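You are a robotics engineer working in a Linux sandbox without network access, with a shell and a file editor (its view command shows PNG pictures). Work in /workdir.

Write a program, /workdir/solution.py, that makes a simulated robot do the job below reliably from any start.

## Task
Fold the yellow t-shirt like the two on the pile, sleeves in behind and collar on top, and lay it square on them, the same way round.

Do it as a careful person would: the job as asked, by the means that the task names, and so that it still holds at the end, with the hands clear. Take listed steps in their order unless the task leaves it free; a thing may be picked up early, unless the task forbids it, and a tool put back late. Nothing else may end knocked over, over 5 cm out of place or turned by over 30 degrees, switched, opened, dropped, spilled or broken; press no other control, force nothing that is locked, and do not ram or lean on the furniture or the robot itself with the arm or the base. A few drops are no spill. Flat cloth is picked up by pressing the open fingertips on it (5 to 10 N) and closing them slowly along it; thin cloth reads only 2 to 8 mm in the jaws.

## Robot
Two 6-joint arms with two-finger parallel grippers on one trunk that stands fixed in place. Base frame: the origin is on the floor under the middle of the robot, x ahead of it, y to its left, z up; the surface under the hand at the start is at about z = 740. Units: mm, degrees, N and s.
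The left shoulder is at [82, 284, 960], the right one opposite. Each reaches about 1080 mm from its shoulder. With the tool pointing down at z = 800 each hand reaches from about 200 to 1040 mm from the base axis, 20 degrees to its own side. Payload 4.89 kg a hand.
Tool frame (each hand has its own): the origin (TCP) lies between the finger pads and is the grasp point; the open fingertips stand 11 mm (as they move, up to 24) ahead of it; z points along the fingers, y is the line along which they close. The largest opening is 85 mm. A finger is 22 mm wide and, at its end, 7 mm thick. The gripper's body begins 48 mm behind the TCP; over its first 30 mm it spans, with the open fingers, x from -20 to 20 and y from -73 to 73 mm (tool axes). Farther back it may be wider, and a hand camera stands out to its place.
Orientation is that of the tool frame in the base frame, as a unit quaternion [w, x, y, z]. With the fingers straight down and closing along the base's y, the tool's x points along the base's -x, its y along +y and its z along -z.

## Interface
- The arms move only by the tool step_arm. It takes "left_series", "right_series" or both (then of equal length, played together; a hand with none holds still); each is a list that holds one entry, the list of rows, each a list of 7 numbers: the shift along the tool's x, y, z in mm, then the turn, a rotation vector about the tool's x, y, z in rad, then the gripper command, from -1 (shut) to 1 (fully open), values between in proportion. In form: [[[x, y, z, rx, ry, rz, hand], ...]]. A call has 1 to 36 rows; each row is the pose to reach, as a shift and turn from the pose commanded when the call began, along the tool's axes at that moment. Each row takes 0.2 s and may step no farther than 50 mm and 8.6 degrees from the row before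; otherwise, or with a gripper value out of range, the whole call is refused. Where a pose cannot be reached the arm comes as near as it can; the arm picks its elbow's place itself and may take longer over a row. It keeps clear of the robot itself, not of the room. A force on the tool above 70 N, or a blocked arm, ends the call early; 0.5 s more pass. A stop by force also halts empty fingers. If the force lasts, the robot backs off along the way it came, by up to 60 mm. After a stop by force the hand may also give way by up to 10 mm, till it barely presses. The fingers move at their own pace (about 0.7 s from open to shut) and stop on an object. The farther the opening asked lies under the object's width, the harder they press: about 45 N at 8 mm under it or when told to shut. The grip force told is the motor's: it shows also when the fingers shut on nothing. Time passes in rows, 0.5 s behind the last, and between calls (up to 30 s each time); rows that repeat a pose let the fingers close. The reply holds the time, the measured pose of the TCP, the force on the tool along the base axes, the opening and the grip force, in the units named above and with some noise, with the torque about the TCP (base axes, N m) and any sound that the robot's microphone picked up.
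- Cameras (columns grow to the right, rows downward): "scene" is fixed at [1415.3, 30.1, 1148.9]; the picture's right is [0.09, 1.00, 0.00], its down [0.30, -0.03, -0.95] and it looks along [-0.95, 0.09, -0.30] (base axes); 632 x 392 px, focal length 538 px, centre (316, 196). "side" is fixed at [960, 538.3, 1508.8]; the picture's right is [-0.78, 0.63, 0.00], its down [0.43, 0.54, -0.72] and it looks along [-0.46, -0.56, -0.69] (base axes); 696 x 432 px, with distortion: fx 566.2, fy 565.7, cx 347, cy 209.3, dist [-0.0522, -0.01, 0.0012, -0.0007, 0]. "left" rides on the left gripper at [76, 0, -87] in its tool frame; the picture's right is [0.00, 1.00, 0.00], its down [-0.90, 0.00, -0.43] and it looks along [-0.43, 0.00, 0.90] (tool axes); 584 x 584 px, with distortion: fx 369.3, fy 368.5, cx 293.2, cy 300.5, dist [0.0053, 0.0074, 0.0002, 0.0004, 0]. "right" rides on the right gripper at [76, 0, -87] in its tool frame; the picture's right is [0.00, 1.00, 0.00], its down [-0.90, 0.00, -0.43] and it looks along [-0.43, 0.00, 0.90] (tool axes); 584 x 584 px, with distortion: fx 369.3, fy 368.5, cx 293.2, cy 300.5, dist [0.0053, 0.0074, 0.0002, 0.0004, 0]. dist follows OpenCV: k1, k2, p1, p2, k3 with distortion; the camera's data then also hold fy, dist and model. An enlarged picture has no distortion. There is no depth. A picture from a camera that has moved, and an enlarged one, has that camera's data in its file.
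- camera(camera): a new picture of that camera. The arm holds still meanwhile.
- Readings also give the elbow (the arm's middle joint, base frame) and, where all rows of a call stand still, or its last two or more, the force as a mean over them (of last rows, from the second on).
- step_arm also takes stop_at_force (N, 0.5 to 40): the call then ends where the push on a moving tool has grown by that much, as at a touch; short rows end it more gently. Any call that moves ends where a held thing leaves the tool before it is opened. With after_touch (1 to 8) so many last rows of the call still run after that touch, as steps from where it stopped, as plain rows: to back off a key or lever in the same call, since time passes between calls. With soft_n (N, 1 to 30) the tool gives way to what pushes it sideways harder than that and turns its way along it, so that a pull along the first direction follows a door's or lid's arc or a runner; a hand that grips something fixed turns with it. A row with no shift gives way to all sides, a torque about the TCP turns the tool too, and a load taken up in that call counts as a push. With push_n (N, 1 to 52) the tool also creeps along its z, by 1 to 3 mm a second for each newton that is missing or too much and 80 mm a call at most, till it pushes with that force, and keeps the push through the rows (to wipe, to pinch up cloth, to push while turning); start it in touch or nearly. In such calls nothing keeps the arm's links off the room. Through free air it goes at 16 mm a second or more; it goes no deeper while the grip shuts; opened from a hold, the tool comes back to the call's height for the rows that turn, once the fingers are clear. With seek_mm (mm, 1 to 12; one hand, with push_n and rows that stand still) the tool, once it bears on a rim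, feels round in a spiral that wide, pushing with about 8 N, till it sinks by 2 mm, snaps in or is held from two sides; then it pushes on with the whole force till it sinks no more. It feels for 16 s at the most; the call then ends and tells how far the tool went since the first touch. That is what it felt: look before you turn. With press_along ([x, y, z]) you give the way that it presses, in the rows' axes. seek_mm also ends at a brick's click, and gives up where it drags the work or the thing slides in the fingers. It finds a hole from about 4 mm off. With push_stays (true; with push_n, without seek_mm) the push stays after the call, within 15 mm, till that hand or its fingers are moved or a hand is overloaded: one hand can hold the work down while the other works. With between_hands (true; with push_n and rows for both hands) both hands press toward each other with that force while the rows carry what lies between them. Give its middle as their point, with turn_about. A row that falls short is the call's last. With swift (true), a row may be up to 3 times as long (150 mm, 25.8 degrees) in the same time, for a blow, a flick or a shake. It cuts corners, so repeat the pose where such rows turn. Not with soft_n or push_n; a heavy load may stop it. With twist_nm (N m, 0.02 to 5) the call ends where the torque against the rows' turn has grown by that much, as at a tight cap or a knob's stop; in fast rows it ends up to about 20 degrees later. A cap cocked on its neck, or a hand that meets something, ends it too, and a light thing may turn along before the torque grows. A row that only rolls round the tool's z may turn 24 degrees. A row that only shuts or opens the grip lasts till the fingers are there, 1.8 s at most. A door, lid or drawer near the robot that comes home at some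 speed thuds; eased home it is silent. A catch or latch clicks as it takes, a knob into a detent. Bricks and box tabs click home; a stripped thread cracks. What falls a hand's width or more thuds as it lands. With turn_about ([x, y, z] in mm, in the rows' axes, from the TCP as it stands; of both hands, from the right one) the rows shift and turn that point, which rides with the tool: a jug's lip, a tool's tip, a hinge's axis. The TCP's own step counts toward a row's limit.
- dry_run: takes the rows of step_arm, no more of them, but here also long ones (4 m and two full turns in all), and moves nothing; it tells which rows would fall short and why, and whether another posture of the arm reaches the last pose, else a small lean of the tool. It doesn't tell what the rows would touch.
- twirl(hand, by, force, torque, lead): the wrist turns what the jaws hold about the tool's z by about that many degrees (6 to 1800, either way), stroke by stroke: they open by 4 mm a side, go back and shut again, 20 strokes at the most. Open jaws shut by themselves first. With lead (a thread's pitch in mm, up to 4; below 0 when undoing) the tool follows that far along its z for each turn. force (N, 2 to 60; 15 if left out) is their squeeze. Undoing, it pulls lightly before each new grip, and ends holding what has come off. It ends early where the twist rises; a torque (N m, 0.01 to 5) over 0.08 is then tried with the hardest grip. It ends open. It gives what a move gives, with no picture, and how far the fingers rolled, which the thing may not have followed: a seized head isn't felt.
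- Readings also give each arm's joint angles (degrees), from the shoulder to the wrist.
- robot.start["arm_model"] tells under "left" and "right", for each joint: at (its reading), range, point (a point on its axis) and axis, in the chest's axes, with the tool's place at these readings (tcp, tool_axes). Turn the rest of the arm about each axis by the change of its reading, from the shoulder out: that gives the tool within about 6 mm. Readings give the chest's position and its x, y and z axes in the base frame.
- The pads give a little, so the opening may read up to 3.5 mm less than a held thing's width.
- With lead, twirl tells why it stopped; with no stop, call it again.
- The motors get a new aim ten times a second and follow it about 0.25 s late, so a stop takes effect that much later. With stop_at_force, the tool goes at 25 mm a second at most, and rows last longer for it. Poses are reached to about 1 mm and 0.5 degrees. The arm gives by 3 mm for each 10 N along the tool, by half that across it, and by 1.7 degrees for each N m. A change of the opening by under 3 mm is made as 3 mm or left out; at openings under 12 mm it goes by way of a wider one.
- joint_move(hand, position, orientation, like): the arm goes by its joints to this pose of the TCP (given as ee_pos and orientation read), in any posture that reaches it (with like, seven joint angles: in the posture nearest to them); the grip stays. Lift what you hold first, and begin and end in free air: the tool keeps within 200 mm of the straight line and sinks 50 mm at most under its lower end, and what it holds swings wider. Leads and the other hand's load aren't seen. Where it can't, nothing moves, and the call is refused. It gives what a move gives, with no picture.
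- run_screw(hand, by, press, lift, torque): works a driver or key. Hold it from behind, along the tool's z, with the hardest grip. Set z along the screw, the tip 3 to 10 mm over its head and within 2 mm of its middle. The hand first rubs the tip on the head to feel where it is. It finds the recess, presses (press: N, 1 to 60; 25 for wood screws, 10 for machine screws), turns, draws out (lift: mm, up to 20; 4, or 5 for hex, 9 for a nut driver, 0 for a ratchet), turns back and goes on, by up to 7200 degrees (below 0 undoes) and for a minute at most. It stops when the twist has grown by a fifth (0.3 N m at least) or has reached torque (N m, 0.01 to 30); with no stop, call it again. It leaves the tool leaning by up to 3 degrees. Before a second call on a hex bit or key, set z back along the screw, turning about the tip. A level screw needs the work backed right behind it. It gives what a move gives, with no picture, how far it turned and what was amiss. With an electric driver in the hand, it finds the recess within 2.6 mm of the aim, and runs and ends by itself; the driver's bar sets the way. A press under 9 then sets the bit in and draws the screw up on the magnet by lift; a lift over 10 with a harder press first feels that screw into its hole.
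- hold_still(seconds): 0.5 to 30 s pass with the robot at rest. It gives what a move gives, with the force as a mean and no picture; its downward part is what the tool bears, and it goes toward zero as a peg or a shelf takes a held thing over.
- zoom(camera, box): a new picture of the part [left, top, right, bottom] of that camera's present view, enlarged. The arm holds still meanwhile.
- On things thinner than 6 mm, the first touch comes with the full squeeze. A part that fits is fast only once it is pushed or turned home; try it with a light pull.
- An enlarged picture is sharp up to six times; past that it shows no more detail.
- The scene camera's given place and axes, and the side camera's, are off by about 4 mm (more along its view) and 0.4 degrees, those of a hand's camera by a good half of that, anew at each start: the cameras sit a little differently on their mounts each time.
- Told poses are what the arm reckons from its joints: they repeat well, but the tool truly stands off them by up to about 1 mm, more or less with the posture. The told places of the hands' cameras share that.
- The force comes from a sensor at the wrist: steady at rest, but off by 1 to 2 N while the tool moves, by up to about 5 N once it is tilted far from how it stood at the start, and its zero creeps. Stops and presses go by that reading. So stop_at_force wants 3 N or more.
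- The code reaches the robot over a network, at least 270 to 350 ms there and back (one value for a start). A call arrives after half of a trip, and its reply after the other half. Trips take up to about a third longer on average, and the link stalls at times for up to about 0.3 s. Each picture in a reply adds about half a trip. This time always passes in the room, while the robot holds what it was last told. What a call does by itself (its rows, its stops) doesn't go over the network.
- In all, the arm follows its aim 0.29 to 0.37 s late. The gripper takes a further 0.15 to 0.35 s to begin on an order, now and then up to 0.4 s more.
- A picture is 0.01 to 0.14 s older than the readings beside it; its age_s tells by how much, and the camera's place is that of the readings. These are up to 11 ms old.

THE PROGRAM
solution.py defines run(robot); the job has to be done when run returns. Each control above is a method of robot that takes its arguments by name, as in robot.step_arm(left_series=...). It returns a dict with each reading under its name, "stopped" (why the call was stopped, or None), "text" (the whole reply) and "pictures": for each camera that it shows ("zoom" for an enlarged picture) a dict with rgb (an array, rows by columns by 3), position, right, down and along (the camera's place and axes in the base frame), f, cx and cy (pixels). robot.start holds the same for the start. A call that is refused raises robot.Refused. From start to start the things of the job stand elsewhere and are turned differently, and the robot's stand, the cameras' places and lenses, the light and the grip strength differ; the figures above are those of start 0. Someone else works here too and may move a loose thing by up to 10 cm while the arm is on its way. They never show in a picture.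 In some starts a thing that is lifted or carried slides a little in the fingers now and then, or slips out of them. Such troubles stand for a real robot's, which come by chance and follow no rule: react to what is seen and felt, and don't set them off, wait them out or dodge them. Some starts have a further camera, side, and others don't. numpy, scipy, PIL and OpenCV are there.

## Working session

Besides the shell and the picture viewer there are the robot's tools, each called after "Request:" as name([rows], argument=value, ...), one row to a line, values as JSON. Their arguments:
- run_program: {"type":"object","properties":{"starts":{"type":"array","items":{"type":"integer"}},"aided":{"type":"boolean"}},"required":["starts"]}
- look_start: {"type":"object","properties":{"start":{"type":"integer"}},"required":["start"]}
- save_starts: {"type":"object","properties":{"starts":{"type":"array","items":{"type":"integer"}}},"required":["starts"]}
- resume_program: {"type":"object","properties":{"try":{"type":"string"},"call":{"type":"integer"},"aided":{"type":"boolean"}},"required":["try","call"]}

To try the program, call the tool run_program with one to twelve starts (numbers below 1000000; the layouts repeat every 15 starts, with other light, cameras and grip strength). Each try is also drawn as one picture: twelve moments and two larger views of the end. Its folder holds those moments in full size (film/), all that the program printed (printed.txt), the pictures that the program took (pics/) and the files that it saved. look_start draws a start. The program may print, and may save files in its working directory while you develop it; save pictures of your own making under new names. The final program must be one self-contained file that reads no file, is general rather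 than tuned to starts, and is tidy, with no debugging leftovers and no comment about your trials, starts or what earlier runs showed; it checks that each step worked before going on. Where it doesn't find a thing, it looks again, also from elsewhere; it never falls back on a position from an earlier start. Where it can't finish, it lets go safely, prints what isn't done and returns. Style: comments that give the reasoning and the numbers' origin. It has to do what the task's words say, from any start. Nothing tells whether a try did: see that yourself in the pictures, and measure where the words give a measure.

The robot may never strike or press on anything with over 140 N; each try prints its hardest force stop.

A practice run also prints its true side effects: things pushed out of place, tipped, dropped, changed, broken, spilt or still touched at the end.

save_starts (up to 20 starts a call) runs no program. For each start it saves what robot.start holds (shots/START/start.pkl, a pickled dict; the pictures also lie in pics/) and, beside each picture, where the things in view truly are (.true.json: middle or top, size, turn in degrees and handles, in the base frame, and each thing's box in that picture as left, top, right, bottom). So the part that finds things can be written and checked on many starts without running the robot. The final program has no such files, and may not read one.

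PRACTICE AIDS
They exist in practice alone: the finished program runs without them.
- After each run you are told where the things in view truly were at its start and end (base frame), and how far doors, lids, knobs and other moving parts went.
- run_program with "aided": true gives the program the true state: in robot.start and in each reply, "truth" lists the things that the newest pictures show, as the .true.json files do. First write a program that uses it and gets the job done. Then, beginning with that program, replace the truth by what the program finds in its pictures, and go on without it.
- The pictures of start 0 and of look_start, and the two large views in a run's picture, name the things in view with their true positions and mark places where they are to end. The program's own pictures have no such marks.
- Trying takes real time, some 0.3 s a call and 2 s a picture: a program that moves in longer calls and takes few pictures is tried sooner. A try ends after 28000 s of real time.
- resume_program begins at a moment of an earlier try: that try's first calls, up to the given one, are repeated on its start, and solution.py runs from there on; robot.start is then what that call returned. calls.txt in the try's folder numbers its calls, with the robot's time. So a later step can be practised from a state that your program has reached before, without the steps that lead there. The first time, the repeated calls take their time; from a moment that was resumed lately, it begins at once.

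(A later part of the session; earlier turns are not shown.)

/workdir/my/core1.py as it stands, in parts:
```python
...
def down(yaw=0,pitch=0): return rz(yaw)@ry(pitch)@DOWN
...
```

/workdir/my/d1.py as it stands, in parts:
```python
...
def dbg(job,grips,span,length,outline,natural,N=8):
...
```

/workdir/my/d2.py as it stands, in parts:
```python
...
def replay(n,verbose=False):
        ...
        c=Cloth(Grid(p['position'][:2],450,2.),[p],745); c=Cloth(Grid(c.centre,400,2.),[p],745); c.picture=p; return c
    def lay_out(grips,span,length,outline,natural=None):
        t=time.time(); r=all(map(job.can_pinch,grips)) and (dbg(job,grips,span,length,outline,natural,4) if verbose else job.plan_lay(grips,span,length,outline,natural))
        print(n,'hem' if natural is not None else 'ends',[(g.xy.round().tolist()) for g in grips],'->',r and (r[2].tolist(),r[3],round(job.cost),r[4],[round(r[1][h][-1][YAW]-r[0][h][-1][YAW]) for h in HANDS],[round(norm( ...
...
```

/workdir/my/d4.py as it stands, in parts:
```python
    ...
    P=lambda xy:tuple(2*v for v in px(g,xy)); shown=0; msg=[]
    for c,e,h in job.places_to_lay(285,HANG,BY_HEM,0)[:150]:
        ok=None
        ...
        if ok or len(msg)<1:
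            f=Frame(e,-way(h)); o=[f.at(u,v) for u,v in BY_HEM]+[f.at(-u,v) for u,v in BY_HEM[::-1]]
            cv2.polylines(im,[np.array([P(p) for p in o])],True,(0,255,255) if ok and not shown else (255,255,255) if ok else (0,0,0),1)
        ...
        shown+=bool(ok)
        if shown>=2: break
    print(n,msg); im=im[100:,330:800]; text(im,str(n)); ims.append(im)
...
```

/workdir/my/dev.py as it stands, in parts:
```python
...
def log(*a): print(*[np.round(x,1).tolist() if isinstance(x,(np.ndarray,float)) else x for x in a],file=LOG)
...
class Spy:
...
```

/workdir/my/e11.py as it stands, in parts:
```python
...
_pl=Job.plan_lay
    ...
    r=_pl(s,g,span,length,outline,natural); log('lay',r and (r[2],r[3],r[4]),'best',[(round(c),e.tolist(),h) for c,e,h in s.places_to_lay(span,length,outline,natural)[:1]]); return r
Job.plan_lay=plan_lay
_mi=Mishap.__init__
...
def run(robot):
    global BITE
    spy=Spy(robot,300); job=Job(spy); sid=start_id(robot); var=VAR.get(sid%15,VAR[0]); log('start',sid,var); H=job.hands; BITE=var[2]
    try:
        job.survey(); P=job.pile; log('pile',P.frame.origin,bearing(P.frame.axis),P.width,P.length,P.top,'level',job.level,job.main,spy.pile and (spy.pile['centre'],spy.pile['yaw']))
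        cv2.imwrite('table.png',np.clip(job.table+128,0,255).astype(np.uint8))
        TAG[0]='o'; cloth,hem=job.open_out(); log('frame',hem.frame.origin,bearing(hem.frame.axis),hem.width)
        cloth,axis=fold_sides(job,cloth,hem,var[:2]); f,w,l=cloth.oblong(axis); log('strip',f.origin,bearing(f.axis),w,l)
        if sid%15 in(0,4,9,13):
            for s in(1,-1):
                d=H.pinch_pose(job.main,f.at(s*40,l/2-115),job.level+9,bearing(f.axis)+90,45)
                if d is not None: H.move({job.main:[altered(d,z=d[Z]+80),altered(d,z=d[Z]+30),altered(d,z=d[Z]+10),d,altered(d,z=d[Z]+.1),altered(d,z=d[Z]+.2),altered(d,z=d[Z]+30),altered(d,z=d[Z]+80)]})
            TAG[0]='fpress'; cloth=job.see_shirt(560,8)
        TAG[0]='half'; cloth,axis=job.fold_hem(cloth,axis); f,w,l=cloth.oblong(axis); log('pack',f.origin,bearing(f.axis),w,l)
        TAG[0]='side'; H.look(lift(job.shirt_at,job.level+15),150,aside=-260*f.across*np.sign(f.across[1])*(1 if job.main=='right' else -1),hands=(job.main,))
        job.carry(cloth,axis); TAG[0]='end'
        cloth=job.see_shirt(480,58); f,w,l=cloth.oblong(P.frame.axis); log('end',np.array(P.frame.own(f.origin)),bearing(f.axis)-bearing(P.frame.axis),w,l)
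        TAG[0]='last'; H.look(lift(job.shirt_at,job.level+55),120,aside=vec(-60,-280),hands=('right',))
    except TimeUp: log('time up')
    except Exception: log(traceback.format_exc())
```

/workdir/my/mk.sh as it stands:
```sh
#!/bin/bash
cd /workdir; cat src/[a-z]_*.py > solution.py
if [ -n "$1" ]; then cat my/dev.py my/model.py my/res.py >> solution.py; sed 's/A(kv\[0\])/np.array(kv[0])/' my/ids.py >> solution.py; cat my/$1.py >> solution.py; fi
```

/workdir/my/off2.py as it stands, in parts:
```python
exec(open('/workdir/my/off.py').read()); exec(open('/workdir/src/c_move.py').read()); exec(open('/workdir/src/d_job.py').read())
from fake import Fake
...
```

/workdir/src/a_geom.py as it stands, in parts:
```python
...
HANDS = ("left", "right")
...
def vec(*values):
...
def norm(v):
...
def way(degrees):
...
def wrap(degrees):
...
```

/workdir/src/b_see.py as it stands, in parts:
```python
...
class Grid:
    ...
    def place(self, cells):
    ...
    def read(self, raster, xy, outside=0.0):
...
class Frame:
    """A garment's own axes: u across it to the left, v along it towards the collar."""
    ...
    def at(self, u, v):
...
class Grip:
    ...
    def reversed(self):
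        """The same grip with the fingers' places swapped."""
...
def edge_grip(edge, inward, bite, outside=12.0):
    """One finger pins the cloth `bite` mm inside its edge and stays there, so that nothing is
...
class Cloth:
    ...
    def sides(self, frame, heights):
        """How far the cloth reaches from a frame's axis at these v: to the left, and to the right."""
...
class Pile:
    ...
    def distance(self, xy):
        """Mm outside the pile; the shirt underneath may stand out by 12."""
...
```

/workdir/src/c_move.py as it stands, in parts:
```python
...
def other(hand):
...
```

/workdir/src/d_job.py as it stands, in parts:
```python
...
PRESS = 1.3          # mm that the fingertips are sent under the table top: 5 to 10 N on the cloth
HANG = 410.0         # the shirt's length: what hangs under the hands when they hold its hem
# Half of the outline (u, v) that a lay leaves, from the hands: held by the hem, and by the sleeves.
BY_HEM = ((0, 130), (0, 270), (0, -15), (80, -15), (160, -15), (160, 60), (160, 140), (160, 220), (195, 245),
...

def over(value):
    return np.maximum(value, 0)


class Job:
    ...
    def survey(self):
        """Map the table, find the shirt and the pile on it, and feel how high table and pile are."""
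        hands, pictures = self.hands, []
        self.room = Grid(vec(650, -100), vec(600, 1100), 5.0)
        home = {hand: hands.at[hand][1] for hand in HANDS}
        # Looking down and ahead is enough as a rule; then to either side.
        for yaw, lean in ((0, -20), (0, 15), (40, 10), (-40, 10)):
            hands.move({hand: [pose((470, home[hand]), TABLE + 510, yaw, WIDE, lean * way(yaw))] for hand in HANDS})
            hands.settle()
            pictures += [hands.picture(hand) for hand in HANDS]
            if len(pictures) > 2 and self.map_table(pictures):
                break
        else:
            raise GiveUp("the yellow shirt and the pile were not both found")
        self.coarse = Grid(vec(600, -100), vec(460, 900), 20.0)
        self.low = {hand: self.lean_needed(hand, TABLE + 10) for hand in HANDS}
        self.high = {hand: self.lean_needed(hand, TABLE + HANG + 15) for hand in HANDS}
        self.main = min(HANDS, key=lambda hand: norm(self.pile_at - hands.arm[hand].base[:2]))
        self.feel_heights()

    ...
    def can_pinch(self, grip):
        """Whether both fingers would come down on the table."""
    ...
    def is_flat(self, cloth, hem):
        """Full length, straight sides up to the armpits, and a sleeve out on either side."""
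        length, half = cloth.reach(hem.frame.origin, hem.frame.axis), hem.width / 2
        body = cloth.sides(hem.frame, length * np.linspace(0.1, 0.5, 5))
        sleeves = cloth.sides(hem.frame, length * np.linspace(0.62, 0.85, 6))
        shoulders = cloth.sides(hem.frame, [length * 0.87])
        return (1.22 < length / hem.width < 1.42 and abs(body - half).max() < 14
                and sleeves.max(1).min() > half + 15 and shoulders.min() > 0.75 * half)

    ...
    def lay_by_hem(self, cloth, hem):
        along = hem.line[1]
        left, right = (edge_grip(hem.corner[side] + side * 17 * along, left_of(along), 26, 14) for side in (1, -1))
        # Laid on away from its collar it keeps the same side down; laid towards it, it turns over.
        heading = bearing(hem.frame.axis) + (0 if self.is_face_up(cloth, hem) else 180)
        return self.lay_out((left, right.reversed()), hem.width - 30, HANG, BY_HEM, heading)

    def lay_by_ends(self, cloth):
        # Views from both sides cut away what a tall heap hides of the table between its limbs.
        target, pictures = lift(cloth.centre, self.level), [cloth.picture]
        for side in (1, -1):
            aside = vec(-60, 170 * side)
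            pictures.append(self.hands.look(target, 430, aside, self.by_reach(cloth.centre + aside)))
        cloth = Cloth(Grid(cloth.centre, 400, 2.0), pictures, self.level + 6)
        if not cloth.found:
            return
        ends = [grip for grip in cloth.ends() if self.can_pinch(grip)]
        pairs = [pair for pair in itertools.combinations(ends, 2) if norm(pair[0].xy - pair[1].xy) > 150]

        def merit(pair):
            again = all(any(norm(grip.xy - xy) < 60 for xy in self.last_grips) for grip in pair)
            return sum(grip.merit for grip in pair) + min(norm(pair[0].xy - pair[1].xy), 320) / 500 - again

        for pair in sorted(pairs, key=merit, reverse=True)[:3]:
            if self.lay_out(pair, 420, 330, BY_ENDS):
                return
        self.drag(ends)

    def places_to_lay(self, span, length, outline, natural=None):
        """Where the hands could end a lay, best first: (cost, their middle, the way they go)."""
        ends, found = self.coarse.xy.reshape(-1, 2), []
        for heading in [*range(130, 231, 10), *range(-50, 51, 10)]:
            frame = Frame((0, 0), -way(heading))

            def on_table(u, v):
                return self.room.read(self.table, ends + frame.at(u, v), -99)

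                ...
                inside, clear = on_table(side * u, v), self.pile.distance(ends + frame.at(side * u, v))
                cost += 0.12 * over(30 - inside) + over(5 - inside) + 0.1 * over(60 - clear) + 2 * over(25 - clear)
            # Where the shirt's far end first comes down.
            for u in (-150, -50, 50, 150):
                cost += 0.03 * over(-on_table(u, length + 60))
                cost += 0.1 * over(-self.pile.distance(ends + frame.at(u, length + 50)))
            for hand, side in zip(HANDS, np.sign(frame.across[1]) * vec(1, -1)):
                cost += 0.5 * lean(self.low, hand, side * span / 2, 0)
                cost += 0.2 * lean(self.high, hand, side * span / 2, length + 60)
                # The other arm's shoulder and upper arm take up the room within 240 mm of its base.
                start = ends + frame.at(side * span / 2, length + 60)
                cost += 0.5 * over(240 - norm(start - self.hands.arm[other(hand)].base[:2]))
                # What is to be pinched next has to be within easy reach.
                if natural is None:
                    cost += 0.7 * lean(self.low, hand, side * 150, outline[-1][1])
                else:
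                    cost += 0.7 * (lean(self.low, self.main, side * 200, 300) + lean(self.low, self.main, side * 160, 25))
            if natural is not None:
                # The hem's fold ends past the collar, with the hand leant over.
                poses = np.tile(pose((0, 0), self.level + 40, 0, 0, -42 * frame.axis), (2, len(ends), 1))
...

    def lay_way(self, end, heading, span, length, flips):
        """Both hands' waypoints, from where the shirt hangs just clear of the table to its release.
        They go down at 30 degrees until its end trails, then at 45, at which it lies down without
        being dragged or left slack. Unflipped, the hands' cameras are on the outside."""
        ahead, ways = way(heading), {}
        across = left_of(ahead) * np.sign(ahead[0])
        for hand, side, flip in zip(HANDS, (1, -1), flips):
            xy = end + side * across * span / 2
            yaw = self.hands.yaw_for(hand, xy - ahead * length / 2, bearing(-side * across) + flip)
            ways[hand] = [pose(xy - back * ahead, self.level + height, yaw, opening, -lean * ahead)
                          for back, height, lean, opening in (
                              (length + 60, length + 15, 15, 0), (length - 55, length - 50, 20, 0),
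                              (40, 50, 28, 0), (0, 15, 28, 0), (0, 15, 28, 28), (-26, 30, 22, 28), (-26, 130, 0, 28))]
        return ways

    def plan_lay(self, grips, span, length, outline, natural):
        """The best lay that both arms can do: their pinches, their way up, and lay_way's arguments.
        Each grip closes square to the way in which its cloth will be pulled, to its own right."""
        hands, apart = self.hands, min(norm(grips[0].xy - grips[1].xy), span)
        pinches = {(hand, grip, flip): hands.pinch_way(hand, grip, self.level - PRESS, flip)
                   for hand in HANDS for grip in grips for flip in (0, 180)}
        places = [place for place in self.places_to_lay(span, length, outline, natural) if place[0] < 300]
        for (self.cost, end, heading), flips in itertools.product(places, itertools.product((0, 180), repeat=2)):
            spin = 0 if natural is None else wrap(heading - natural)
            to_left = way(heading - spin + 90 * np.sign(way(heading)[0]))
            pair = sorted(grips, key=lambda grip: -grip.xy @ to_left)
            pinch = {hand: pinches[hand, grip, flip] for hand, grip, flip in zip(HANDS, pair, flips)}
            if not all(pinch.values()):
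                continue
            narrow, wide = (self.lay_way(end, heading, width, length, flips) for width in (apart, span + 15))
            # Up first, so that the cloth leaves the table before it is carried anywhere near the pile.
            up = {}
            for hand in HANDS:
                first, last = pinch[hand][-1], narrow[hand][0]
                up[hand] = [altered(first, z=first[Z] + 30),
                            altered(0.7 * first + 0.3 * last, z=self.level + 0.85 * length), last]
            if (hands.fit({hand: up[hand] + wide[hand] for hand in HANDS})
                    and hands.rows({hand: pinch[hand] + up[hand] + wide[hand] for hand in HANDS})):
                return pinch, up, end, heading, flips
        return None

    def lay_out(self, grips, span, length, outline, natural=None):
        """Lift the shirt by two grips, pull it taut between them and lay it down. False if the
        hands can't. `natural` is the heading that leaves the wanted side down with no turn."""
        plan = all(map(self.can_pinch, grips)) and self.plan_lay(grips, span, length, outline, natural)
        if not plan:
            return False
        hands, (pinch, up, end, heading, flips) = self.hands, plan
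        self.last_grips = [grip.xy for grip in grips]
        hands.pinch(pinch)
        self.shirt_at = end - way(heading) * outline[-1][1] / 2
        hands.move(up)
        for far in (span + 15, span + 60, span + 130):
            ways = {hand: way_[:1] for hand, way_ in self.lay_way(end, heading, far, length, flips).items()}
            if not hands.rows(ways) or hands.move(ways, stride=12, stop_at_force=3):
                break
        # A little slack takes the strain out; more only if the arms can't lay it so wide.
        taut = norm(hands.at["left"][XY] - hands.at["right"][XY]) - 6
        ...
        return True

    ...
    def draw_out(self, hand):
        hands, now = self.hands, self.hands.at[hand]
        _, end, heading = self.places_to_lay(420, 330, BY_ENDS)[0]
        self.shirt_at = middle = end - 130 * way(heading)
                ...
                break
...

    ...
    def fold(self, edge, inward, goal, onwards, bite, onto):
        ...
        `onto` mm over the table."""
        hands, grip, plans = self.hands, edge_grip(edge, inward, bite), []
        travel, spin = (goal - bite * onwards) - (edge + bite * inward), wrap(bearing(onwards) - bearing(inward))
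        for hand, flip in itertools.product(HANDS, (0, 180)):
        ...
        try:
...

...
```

```bash
cd /workdir && python3 - <<'EOF'
p='src/d_job.py'; s=open(p).read()
s=s.replace("(length + 60, length + 15, 15, 0), (length - 55, length - 50, 20, 0),","(length + 35, length + 15, 36, 0), (length - 55, length - 50, 30, 0),")
s=s.replace("side * span / 2, length + 60)","side * span / 2, length + 35)").replace("cost += 0.5 * over(240 - norm(start","cost += 0.5 * over(220 - norm(start").replace("within 240 mm","within 220 mm")
s=s.replace("They go down at 30 degrees until","They go down at 35 degrees until")
open(p,'w').write(s)
EOF
rm -f my/v.png; python3 my/d4.py 0,2,3,4,5,8,9,12,10,11,14,1 | cut -c1-220; time python3 my/d2.py 0,2,3,4,5,7,8,9,10,12,13,14 2>&1 | cut -c1-200
```

```text
0 [(31, [680, -320], 10, (0, 0)), (32, [700, -320], 40, None), (35, [660, -280], 50, None), (35, [700, -500], -10, (180, 0))]
2 [(58, [620, -520], 30, None), (78, [640, -580], 20, None), (117, [320, -740], 210, None), (135, [620, -520], 40, None), (168, [600, -80], 40, (0, 0)), (193, [640, -80], 40, (0, 0))]
3 [(45, [720, -180], 50, (0, 0)), (48, [720, -540], 20, None), (53, [720, -200], 40, (0, 0))]
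4 [(67, [660, -600], 20, None), (85, [660, -440], 0, None), (89, [660, -480], -10, (0, 0)), (95, [660, -480], 0, None), (96, [680, -240], 40, (180, 0))]
5 [(37, [660, -520], -10, (180, 0)), (40, [640, -540], -20, (180, 0))]
8 [(148, [700, -180], 40, (0, 0)), (170, [660, -180], 50, None), (191, [660, -600], 20, None), (199, [700, -220], 30, (0, 0))]
9 [(134, [660, -240], 50, None), (138, [700, -240], 40, (0, 0)), (141, [680, -580], 20, None), (169, [680, -440], 0, (0, 0))]
12 [(76, [660, -520], 30, None), (88, [660, -520], 20, None), (100, [640, -340], 0, (0, 0)), (104, [660, -100], 50, (0, 0))]
10 [(47, [620, -420], 40, None), (67, [580, -360], 50, None), (68, [660, -420], 40, None), (69, [640, -580], -10, None), (86, [620, 0], 40, (0, 0)), (97, [600, 20], 50, (0, 0))]
11 [(110, [640, -540], -20, None), (118, [640, -540], -10, None), (123, [640, -540], -30, None), (136, [600, 20], 40, (0, 0)), (160, [600, 60], 50, (0, 0))]
14 [(52, [620, -20], 30, (0, 0)), (53, [640, 20], 40, (0, 0))]
1 [(145, [680, -380], 40, None), (191, [640, -380], 40, None), (206, [620, -360], 50, None), (207, [660, -420], 30, None), (384, [720, -340], 30, (0, 0)), (384, [760, -380], 30, (0, 0))]
0 ends [[896.0, 95.0], [784.0, -21.0]] -> ([340.0, -300.0], 190, 7, (0, 0), [89, 77], [0, 0]) 0.3s
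0 hem [[544.0, -334.0], [520.0, -77.0]] -> ([680.0, -320.0], 10, 31, (0, 0), [3, 3], [0, 0]) 0.8s
2 ends [[626.0, 19.0], [714.0, -173.0]] -> ([280.0, -300.0], 180, 20, (0, 0), [-69, 51], [0, 0]) 0.5s
2 hem [[864.0, -429.0], [706.0, -248.0]] -> False 0.0s
3 ends [[746.0, -95.0], [873.0, -267.0]] -> ([360.0, -420.0], 180, 12, (0, 0), [-80, 4], [0, 0]) 0.3s
3 hem [[526.0, -552.0], [546.0, -291.0]] -> ([720.0, -180.0], 50, 47, (0, 0), [53, 53], [0, 0]) 0.8s
4 ends [[707.0, -123.0], [816.0, -309.0]] -> ([320.0, -440.0], 170, 26, (0, 0), [-82, -1], [0, 0]) 0.7s
4 hem [[475.0, -604.0], [505.0, -349.0]] -> ([660.0, -480.0], -10, 89, (0, 0), [-5, -5], [0, 0]) 0.9s
5 ends [[626.0, 127.0], [712.0, -66.0]] -> ([320.0, -260.0], 190, 12, (0, 0), [-58, 62], [0, 0]) 0.6s
5 hem [[539.0, -454.0], [484.0, -208.0]] -> ([660.0, -520.0], -10, 38, (180, 0), [-23, -23], [0, 0]) 0.8s
7 ends [[670.0, 459.0], [729.0, 266.0]] -> ([340.0, -280.0], 190, 7, (0, 0), [-60, 67], [0, 12]) 0.3s
7 hem [[476.0, -138.0], [477.0, 116.0]] -> ([620.0, -300.0], -40, 19, (0, 0), [-39, -39], [0, 0]) 0.8s
8 ends [[737.0, -92.0], [883.0, -252.0]] -> ([340.0, -420.0], 180, 16, (0, 0), [-83, -3], [0, 0]) 0.3s
8 hem [[504.0, -581.0], [472.0, -318.0]] -> ([700.0, -180.0], 40, 148, (0, 0), [33, 33], [0, 0]) 0.8s
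9 ends [[921.0, -152.0], [846.0, -294.0]] -> None 0.2s
9 ends [[921.0, -152.0], [736.0, -278.0]] -> None 0.2s
9 ends [[921.0, -152.0], [763.0, -192.0]] -> None 2.3s
drag
9 hem [[598.0, -559.0], [572.0, -309.0]] -> ([700.0, -240.0], 40, 138, (0, 0), [34, 34], [0, 0]) 0.8s
10 ends [[667.0, 92.0], [754.0, -70.0]] -> ([260.0, -260.0], 180, 14, (0, 0), [-51, 50], [0, 0]) 0.7s
12 ends [[847.0, -55.0], [657.0, -174.0]] -> ([320.0, -360.0], 180, 11, (0, 0), [66, 51], [6, 0]) 0.3s
12 hem [[521.0, -530.0], [500.0, -263.0]] -> ([640.0, -340.0], 0, 100, (0, 0), [-5, -5], [0, 0]) 0.8s
13 ends [[683.0, 239.0], [790.0, 363.0]] -> None 1.8s
13 ends [[582.0, 282.0], [790.0, 363.0]] -> ([320.0, -280.0], 190, 8, (180, 0), [85, 71], [0, 0]) 0.3s
13 hem [[560.0, -370.0], [510.0, -119.0]] -> ([600.0, -260.0], -40, 19, (0, 0), [-52, -52], [0, 0]) 0.8s
14 ends [[718.0, 159.0], [766.0, -39.0]] -> ([300.0, -320.0], 190, 12, (0, 0), [-56, 77], [0, 0]) 0.3s
real	0m26.773s
user	0m26.810s
sys	0m0.444s
```

View /workdir/my/v.png

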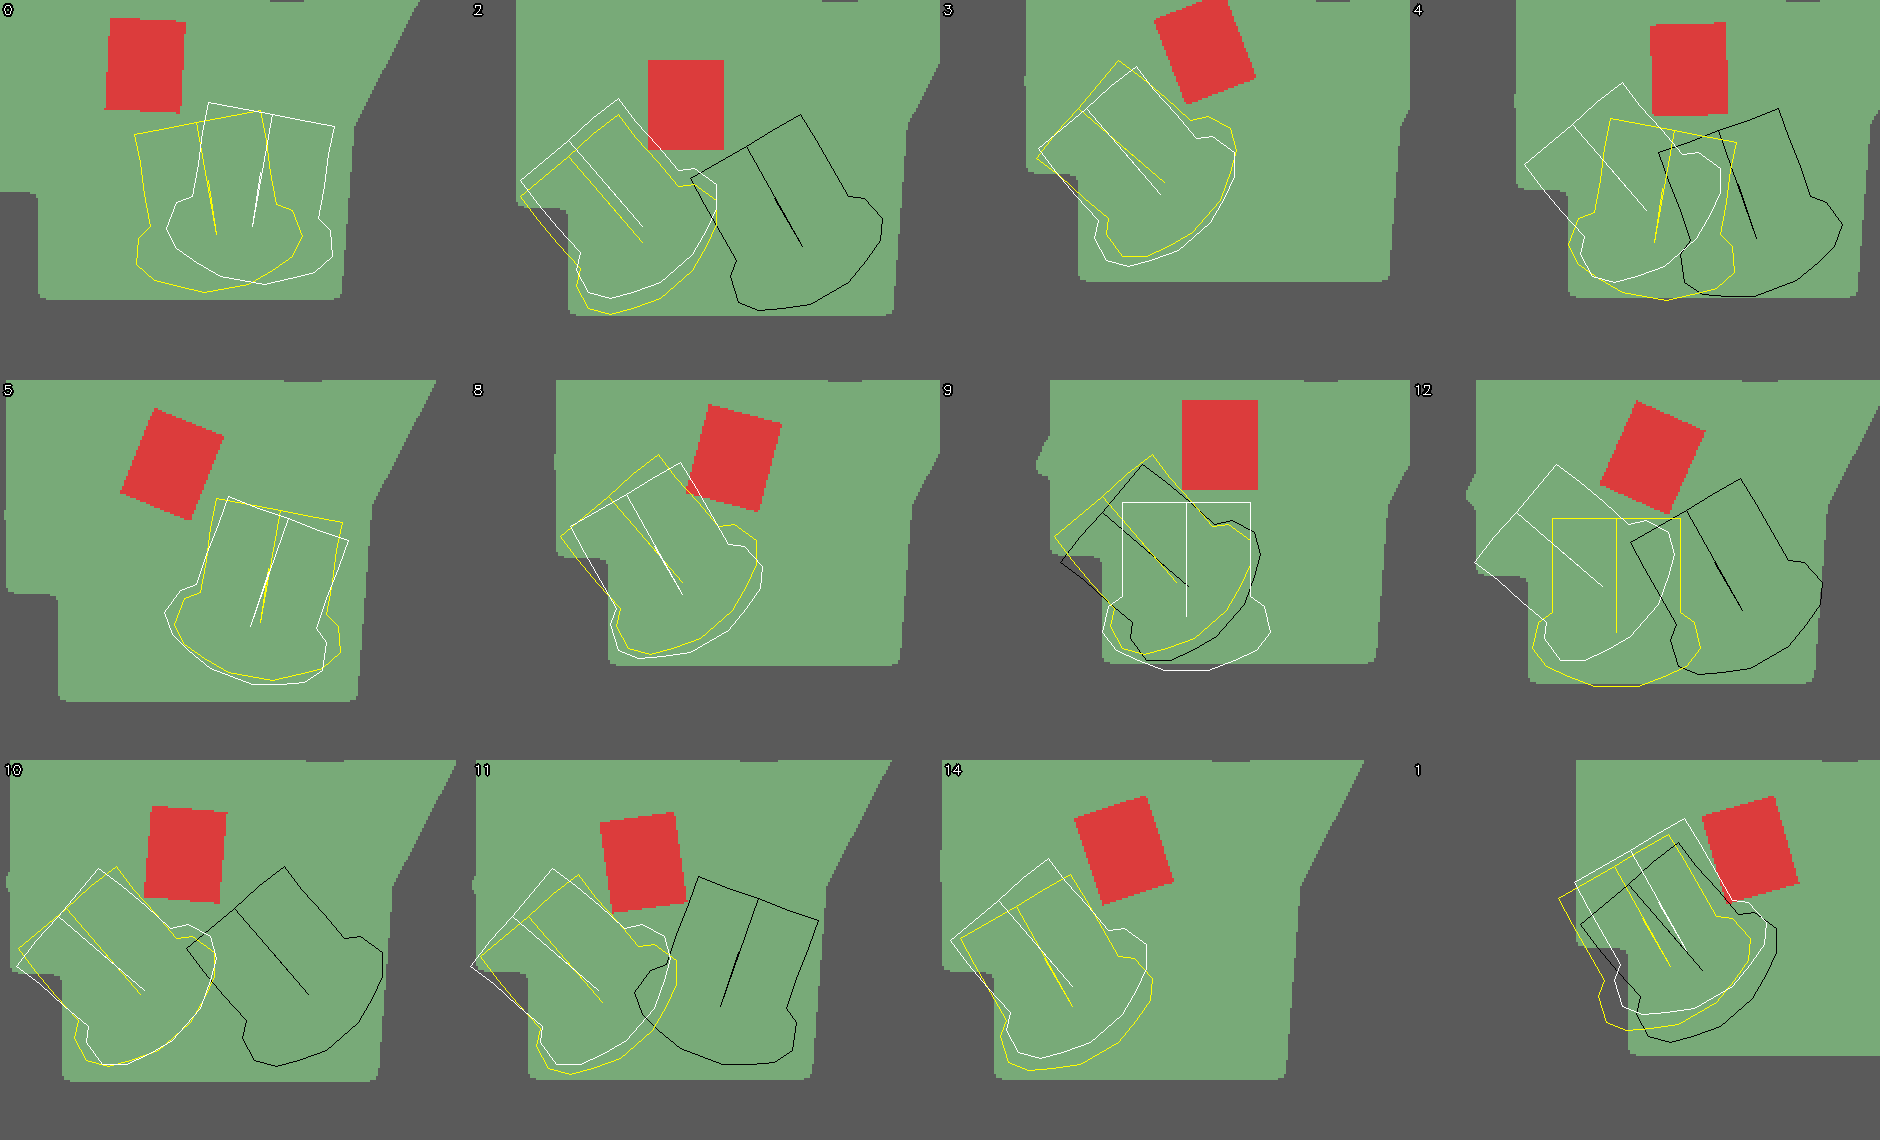

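```bash
cd /workdir && python3 - <<'EOF'
p='src/d_job.py'; s=open(p).read()
a=s.index("# Half of the outline (u, v)"); b=s.index("RIM = ")
s=s[:a]+'''RIM = ''' + s[b+6:]
s=s.replace('''def over(value):''','''class Hold:
    """A way of holding the shirt up: the mm between the hands and that hang under them, and, as
    (u, v) from the hands, half of the cloth that a lay leaves and where fingers come down next."""

    def __init__(self, span, hang, cloth, fingers):
        self.span, self.hang, self.cloth, self.fingers = span, hang, cloth, fingers


# The shirt is 315 mm wide, 420 over its sleeves and 425 long.
BY_ENDS = Hold(420, 330, ((0, -15), (110, -15), (215, -15), (180, 60), (165, 160), (0, 130), (60, 265), (165, 265)),
               ((150, 290),))
BY_HEM = Hold(285, 410, ((0, -15), (80, -15), (160, -15), (160, 40), (160, 90), (160, 140), (160, 190), (170, 225),
                         (195, 250), (210, 310), (175, 355), (120, 380), (0, 130), (0, 270), (55, 405)),
              ((0, -32), (176, 15), (215, 295)))


def over(value):''')
s=s.replace("HANG = 410.0         # the shirt's length: what hangs under the hands when they hold its hem\n","")
s=s.replace("TABLE + HANG + 15","TABLE + BY_HEM.hang + 15")
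s=s.replace("self.lay_out((left, right.reversed()), hem.width - 30, HANG, BY_HEM, heading)","self.lay_out((left, right.reversed()), BY_HEM, heading)")
s=s.replace("self.lay_out(pair, 420, 330, BY_ENDS)","self.lay_out(pair, BY_ENDS)").replace("self.places_to_lay(420, 330, BY_ENDS)","self.places_to_lay(BY_ENDS)")
a=s.index("    def places_to_lay("); b=s.index("    def lay_way(")
s=s[:a]+'''    def places_to_lay(self, hold, natural=None):
        """Where the hands could end a lay, best first: (cost, their middle, the way they go)."""
        ends, found = self.room.xy[::2, ::2][self.table[::2, ::2] > 0], []
        ends = ends[np.all([self.coarse.read(self.low[hand], ends, 500) < 400 for hand in [self.main]], 0)]
        for heading in [*range(130, 231, 10), *range(-55, 56, 5)]:
            frame = Frame((0, 0), -way(heading))

            def room(u, v):
                xy = ends + frame.at(u, v)
                return self.room.read(self.table, xy, -99), self.pile.distance(xy)

            def lean(maps, hand, u, v):
                return self.coarse.read(maps[hand], ends + frame.at(u, v), 500)

            # Costs count as degrees of lean. Hands side by side have the most room.
            cost = 0.15 * abs(wrap(2 * heading)) / 2 + 0.01 * norm(ends - self.pile_at)
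            if natural is None:
                cost += 40 * (abs(heading) < 90)           # the sleeves are best left near the robot
            else:
                cost += 0.5 * over(abs(wrap(heading - natural)) - 55)
            for hand, side in zip(HANDS, np.sign(frame.across[1]) * vec(1, -1)):
                # Cloth may hang over the table's edge a little, but fingers need the table under them.
                for u, v in hold.cloth:
                    inside, clear = room(side * u, v)
                    cost += 0.15 * over(10 - inside) + over(-25 - inside) + 0.1 * over(30 - clear) + over(8 - clear)
                for u, v in hold.fingers:
                    inside, clear = room(side * u, v)
                    cost += 0.3 * over(35 - inside) + 1.5 * over(12 - inside) + 0.2 * over(45 - clear) + 2 * over(18 - clear)
                    cost += 0.6 * lean(self.low, hand if natural is None else self.main, side * u, v)
                # Where the shirt's far end first comes down.
                for u in (50, 150):
                    inside, clear = room(side * u, hold.hang + 35)
                    cost += 0.03 * over(-inside) + 0.1 * over(-clear)
                start = side * hold.span / 2, hold.hang + 35
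                cost += 0.5 * lean(self.low, hand, start[0], 0) + 0.2 * lean(self.high, hand, *start)
                # The other arm's shoulder and upper arm fill the room within 200 mm of its base and beyond it.
                off = ends + frame.at(*start) - self.hands.arm[other(hand)].base[:2]
                off[:, 1] = over(off[:, 1] * (1 if hand == "left" else -1))
                cost += over(200 - norm(off))
            for _ in range(8):
                k = cost.argmin()
                found.append((cost[k], ends[k], heading))
                cost[norm(ends - ends[k]) < 25] = np.inf
        return sorted(found, key=lambda place: place[0])

'''+s[b:]
s=s.replace("def plan_lay(self, grips, span, length, outline, natural):","def plan_lay(self, grips, hold, natural):").replace("hands, apart = self.hands, min(norm(grips[0].xy - grips[1].xy), span)","hands, apart = self.hands, min(norm(grips[0].xy - grips[1].xy), hold.span)")
s=s.replace("self.places_to_lay(span, length, outline, natural)","self.places_to_lay(hold, natural)").replace("width, length, flips) for width in (apart, span + 15))","width, hold.hang, flips) for width in (apart, hold.span + 15))").replace("0.85 * length), last]","0.85 * hold.hang), last]")
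s=s.replace("def lay_out(self, grips, span, length, outline, natural=None):","def lay_out(self, grips, hold, natural=None):").replace("self.plan_lay(grips, span, length, outline, natural)","self.plan_lay(grips, hold, natural)")
s=s.replace("        hands, (pinch, up, end, heading, flips) = self.hands, plan\n","        hands, (pinch, up, end, heading, flips), span, length = self.hands, plan, hold.span, hold.hang\n").replace("outline[-1][1] / 2","hold.cloth[-1][1] / 2")
open(p,'w').write(s)
p='my/d4.py'; s=open(p).read()
s=s.replace("places_to_lay(285,HANG,BY_HEM,0)","places_to_lay(BY_HEM,0)").replace("HANG","410").replace("o=[f.at(u,v) for u,v in BY_HEM]+[f.at(-u,v) for u,v in BY_HEM[::-1]]","O=[p for p in BY_HEM.cloth if p[0]]; o=[f.at(u,v) for u,v in O]+[f.at(-u,v) for u,v in O[::-1]]").replace("shown>=2","shown>=1")
open(p,'w').write(s)
p='my/d2.py'; s=open(p).read()
s=s.replace("grips,span,length,outline,natural=None","grips,hold,natural=None").replace("(dbg(job,grips,span,length,outline,natural,4) if verbose else job.plan_lay(grips,span,length,outline,natural))","job.plan_lay(grips,hold,natural)")
open(p,'w').write(s)
EOF
rm -f my/v.png; time python3 my/d4.py 0,2,3,4,5,8,9,12,10,11,14,1 | cut -c1-220
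```

```text
0 [(6, [680, -340], 10, (0, 0))]
2 [(70, [630, -80], 40, (0, 0))]
3 [(17, [700, -380], 5, (0, 0))]
4 [(33, [690, -230], 40, (0, 0))]
5 [(8, [630, -400], 0, None), (10, [620, -360], 0, (0, 0))]
8 [(60, [700, -180], 40, (0, 0))]
9 [(55, [710, -240], 40, (0, 0))]
12 [(23, [640, -340], 5, (0, 0))]
10 [(29, [620, 20], 45, (0, 0))]
11 [(57, [620, 20], 40, (0, 0))]
14 [(15, [640, 10], 40, (0, 0))]
1 [(87, [680, -380], 40, None), (94, [690, -390], 35, None), (114, [680, -370], 45, None), (123, [710, -380], 40, None), (305, [740, -400], 25, (0, 0))]
real	0m17.863s
user	0m17.933s
sys	0m0.256s
```

View /workdir/my/v.png

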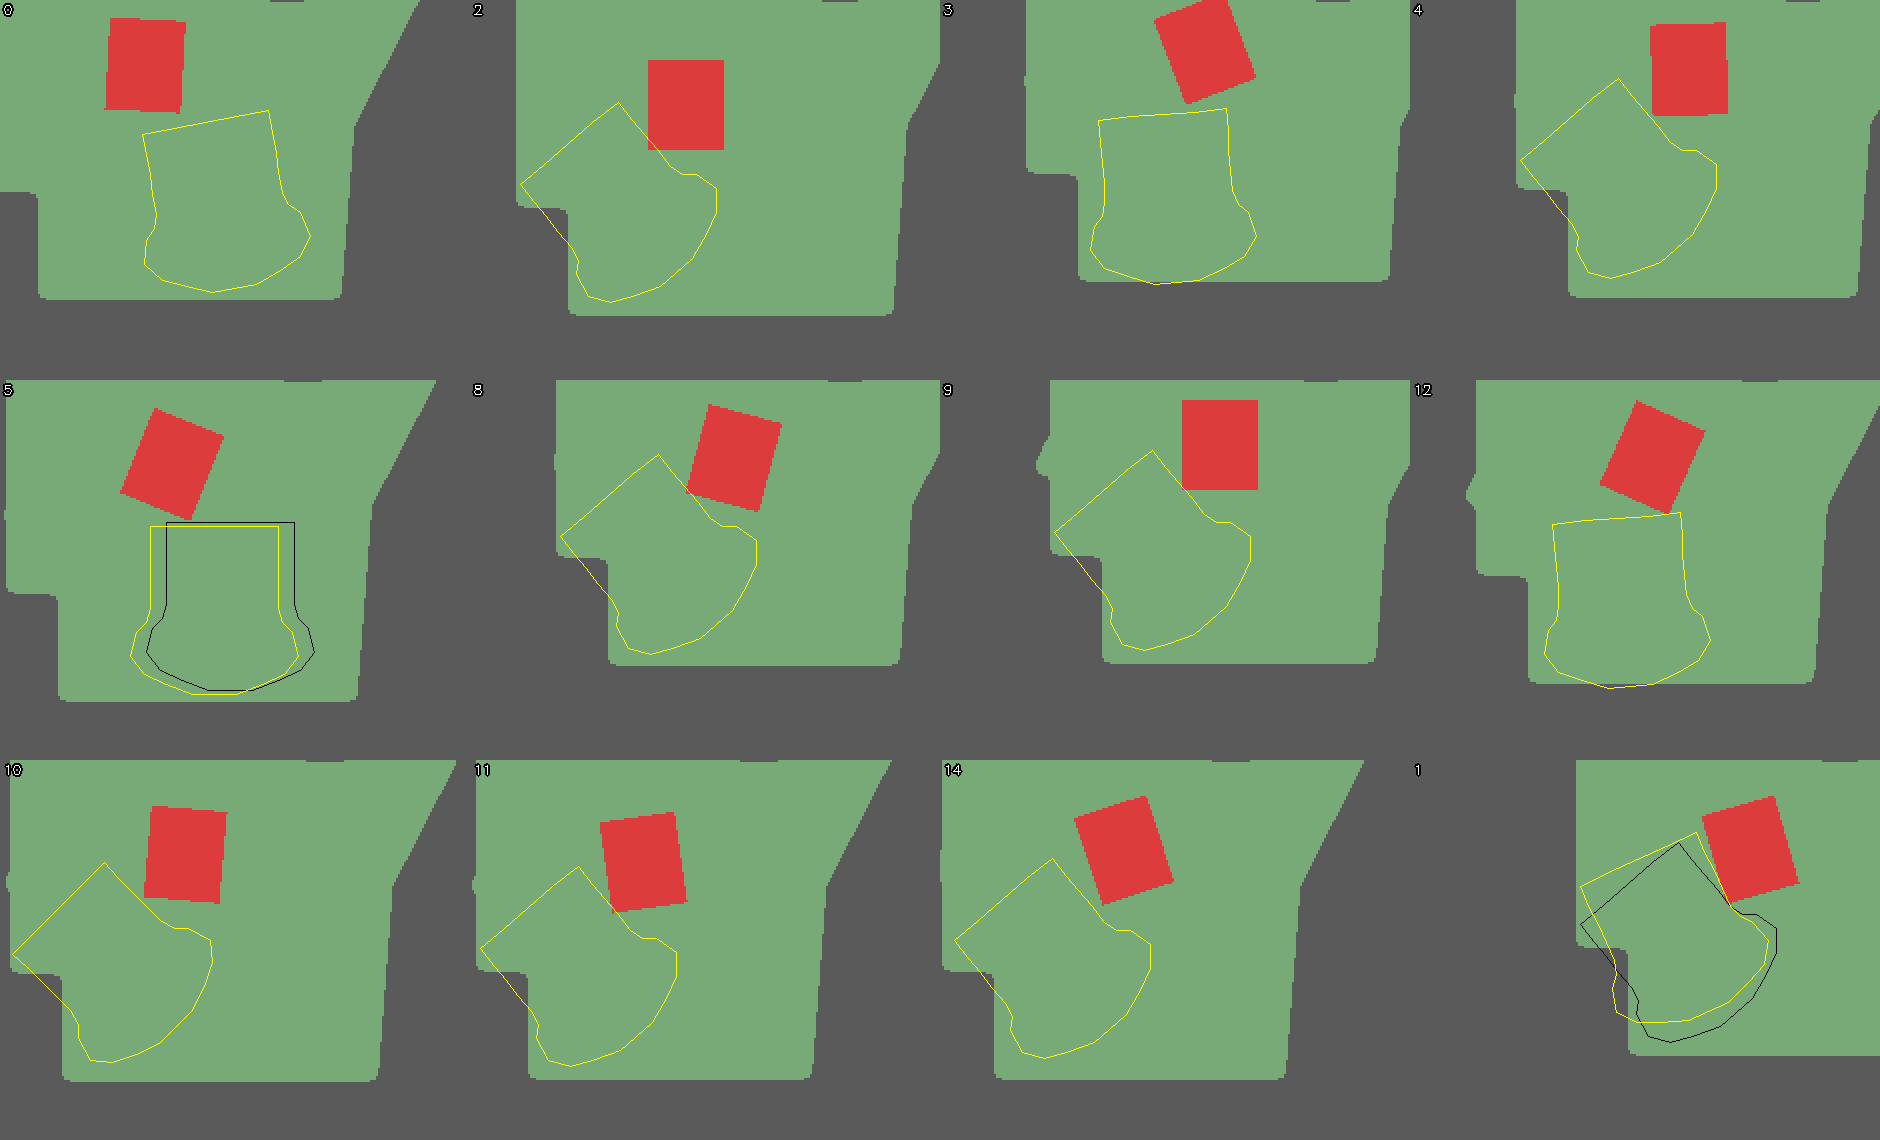

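```bash
cd /workdir && python3 - <<'EOF'
p='src/d_job.py'; s=open(p).read()
s=s.replace('''        hands, grip, plans = self.hands, edge_grip(edge, inward, bite), []
''','''        # Where the outer finger has no room beside the edge, it comes down on the cloth.
        for outside in (12, 5, -5, -15, -25):
            bite = max(bite, 24 - outside)
            grip = edge_grip(edge, inward, bite, outside)
            if self.can_pinch(grip):
                break
        hands, plans = self.hands, []
''')
s=s.replace('''        body = cloth.sides(hem.frame, length * np.linspace(0.1, 0.5, 5))
''','''        heights = length * np.linspace(0.1, 0.5, 5)
        # The pile's corner or the table's edge may hide a little of a seam.
        seams = np.array([hem.frame.at(side * half, heights) for side in (1, -1)])
        free = (self.pile.distance(seams) > 10) & (self.room.read(self.table, seams) > 0)
        bulge = abs(cloth.sides(hem.frame, heights) - half)
''').replace("abs(body - half).max() < 14","(bulge < np.where(free, 14, 30)).all()")
open(p,'w').write(s)
p='my/e11.py'; s=open(p).read()
a=s.index("def plan_lay"); b=s.index("Job.plan_lay=plan_lay")
s=s[:a]+"def plan_lay(s,g,hold,natural):\n    r=_pl(s,g,hold,natural); log('lay',r and (r[2].tolist(),r[3],r[4],round(s.cost))); return r\n"+s[b:]
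s=s.replace("Spy(robot,300)","Spy(robot,330)")
open(p,'w').write(s)
EOF
my/mk.sh e11; time python3 my/fake.py 2,5,7,11,12 | uniq | cut -c1-150 | head -90
```

```text
== start 2 sim 180 cpu 4.4
start 2 (3, 4, 26)
pile [740.0, -361.0] 0.0 189.5 228.0 782.0 level 740.0 right None
lay ([270.0, -320.0], 170, (0, 0), 24)
flat? False 0.6 316.0 97.9 289.0
lay ([630.0, -80.0], 40, (0, 0), 70)
flat? True 0.3 311.7 134.1 396.0
frame [648.8, -63.7] -139.9 311.7
shift [0.6, -0.0] -0.1 0.6
shift [-1.6, -0.2] 0.1 0.7
shift [0.5, 0.0] 0.1 0.7
shift [1.3, 0.0] -0.1 0.7
strip [493.8, -194.4] -139.9 188.0 406.0
pack [421.3, -255.1] -140.0 179.0 214.2
end [-0.0, -1.9] 0.2 183.0 218.3
== start 5 sim 187 cpu 12.5
start 5 (4, 3, 36)
pile [791.1, -253.0] -22.0 189.2 229.1 782.0 level 740.0 right None
lay None
lay ([320.0, -330.0], 190, (0, 0), 8)
flat? False 0.5 316.5 97.9 290.0
lay ([620.0, -360.0], 0, (0, 0), 10)
flat? True 0.3 311.6 134.0 395.0
frame [642.2, -358.3] -179.7 311.6
shift [-0.3, -0.1] 0.1 0.6
shift [-0.7, -0.6] -0.1 0.9
shift [1.2, -0.6] -0.1 0.7
shift [0.8, -0.7] 0.1 1.0
strip [441.5, -360.0] -179.5 188.5 406.3
pack [347.1, -360.8] -179.7 179.0 215.2
end [-0.3, -2.9] -0.2 183.0 218.0
== start 7 sim 210 cpu 5.9
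start 7 (6, 5, 26)
pile [750.5, 60.2] 0.0 189.0 228.8 782.0 level 740.0 left None
lay ([330.0, -280.0], 190, (180, 0), 7)
flat? False 0.5 316.1 97.9 289.0
lay ([610.0, -240.0], -40, (0, 0), 14)
flat? True 0.4 311.5 134.1 397.0
frame [626.5, -252.9] 140.9 311.5
shift [-0.1, -0.3] 0.1 0.7
shift [-0.8, 0.1] -0.1 0.6
shift [0.9, -0.4] -0.0 0.6
shift [1.0, -0.1] 0.0 0.6
strip [469.2, -127.3] 141.3 187.5 406.6
pack [394.7, -67.6] 141.1 179.5 213.9
end [0.1, -2.0] 0.4 182.0 218.2
== start 11 sim 188 cpu 5.5
start 11 (1, 2, 36)
pile [746.2, -255.9] 8.1 189.5 229.3 782.0 level 740.0 right None
lay ([270.0, -200.0], 170, (0, 0), 23)
flat? False 0.5 316.3 97.9 288.0
lay ([620.0, 20.0], 40, (0, 0), 57)
flat? True 0.3 311.6 134.1 396.0
frame [638.8, 36.3] -139.9 311.6
shift [0.6, -0.0] -0.1 0.6
shift [-1.6, -0.2] 0.1 0.7
shift [0.5, 0.0] 0.1 0.7
shift [1.3, -0.1] -0.1 0.7
strip [483.8, -94.4] -139.9 188.5 406.1
pack [411.4, -154.9] -140.2 179.5 215.6
end [-0.3, -3.2] -0.2 183.0 219.0
== start 12 sim 188 cpu 5.4
start 12 (4, 1, 46)
pile [808.1, -429.1] -24.0 189.0 229.5 782.0 level 740.0 right None
lay ([320.0, -350.0], 180, (0, 0), 9)
flat? False 0.6 316.3 98.0 288.0
lay ([640.0, -340.0], 5, (0, 0), 23)
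flat? True 0.4 311.3 134.2 398.0
frame [664.0, -337.1] -174.9 311.3
shift [0.1, 0.0] 0.0 0.6
shift [-1.2, -0.3] 0.0 0.7
shift [1.0, -0.1] -0.0 0.6
shift [1.2, -0.6] -0.0 0.7
strip [461.8, -354.6] -175.1 188.5 406.7
pack [368.1, -363.2] -174.8 180.0 215.1
end [-0.3, -2.9] 0.1 182.5 218.0
real	0m34.141s
user	0m34.162s
sys	0m0.311s
```

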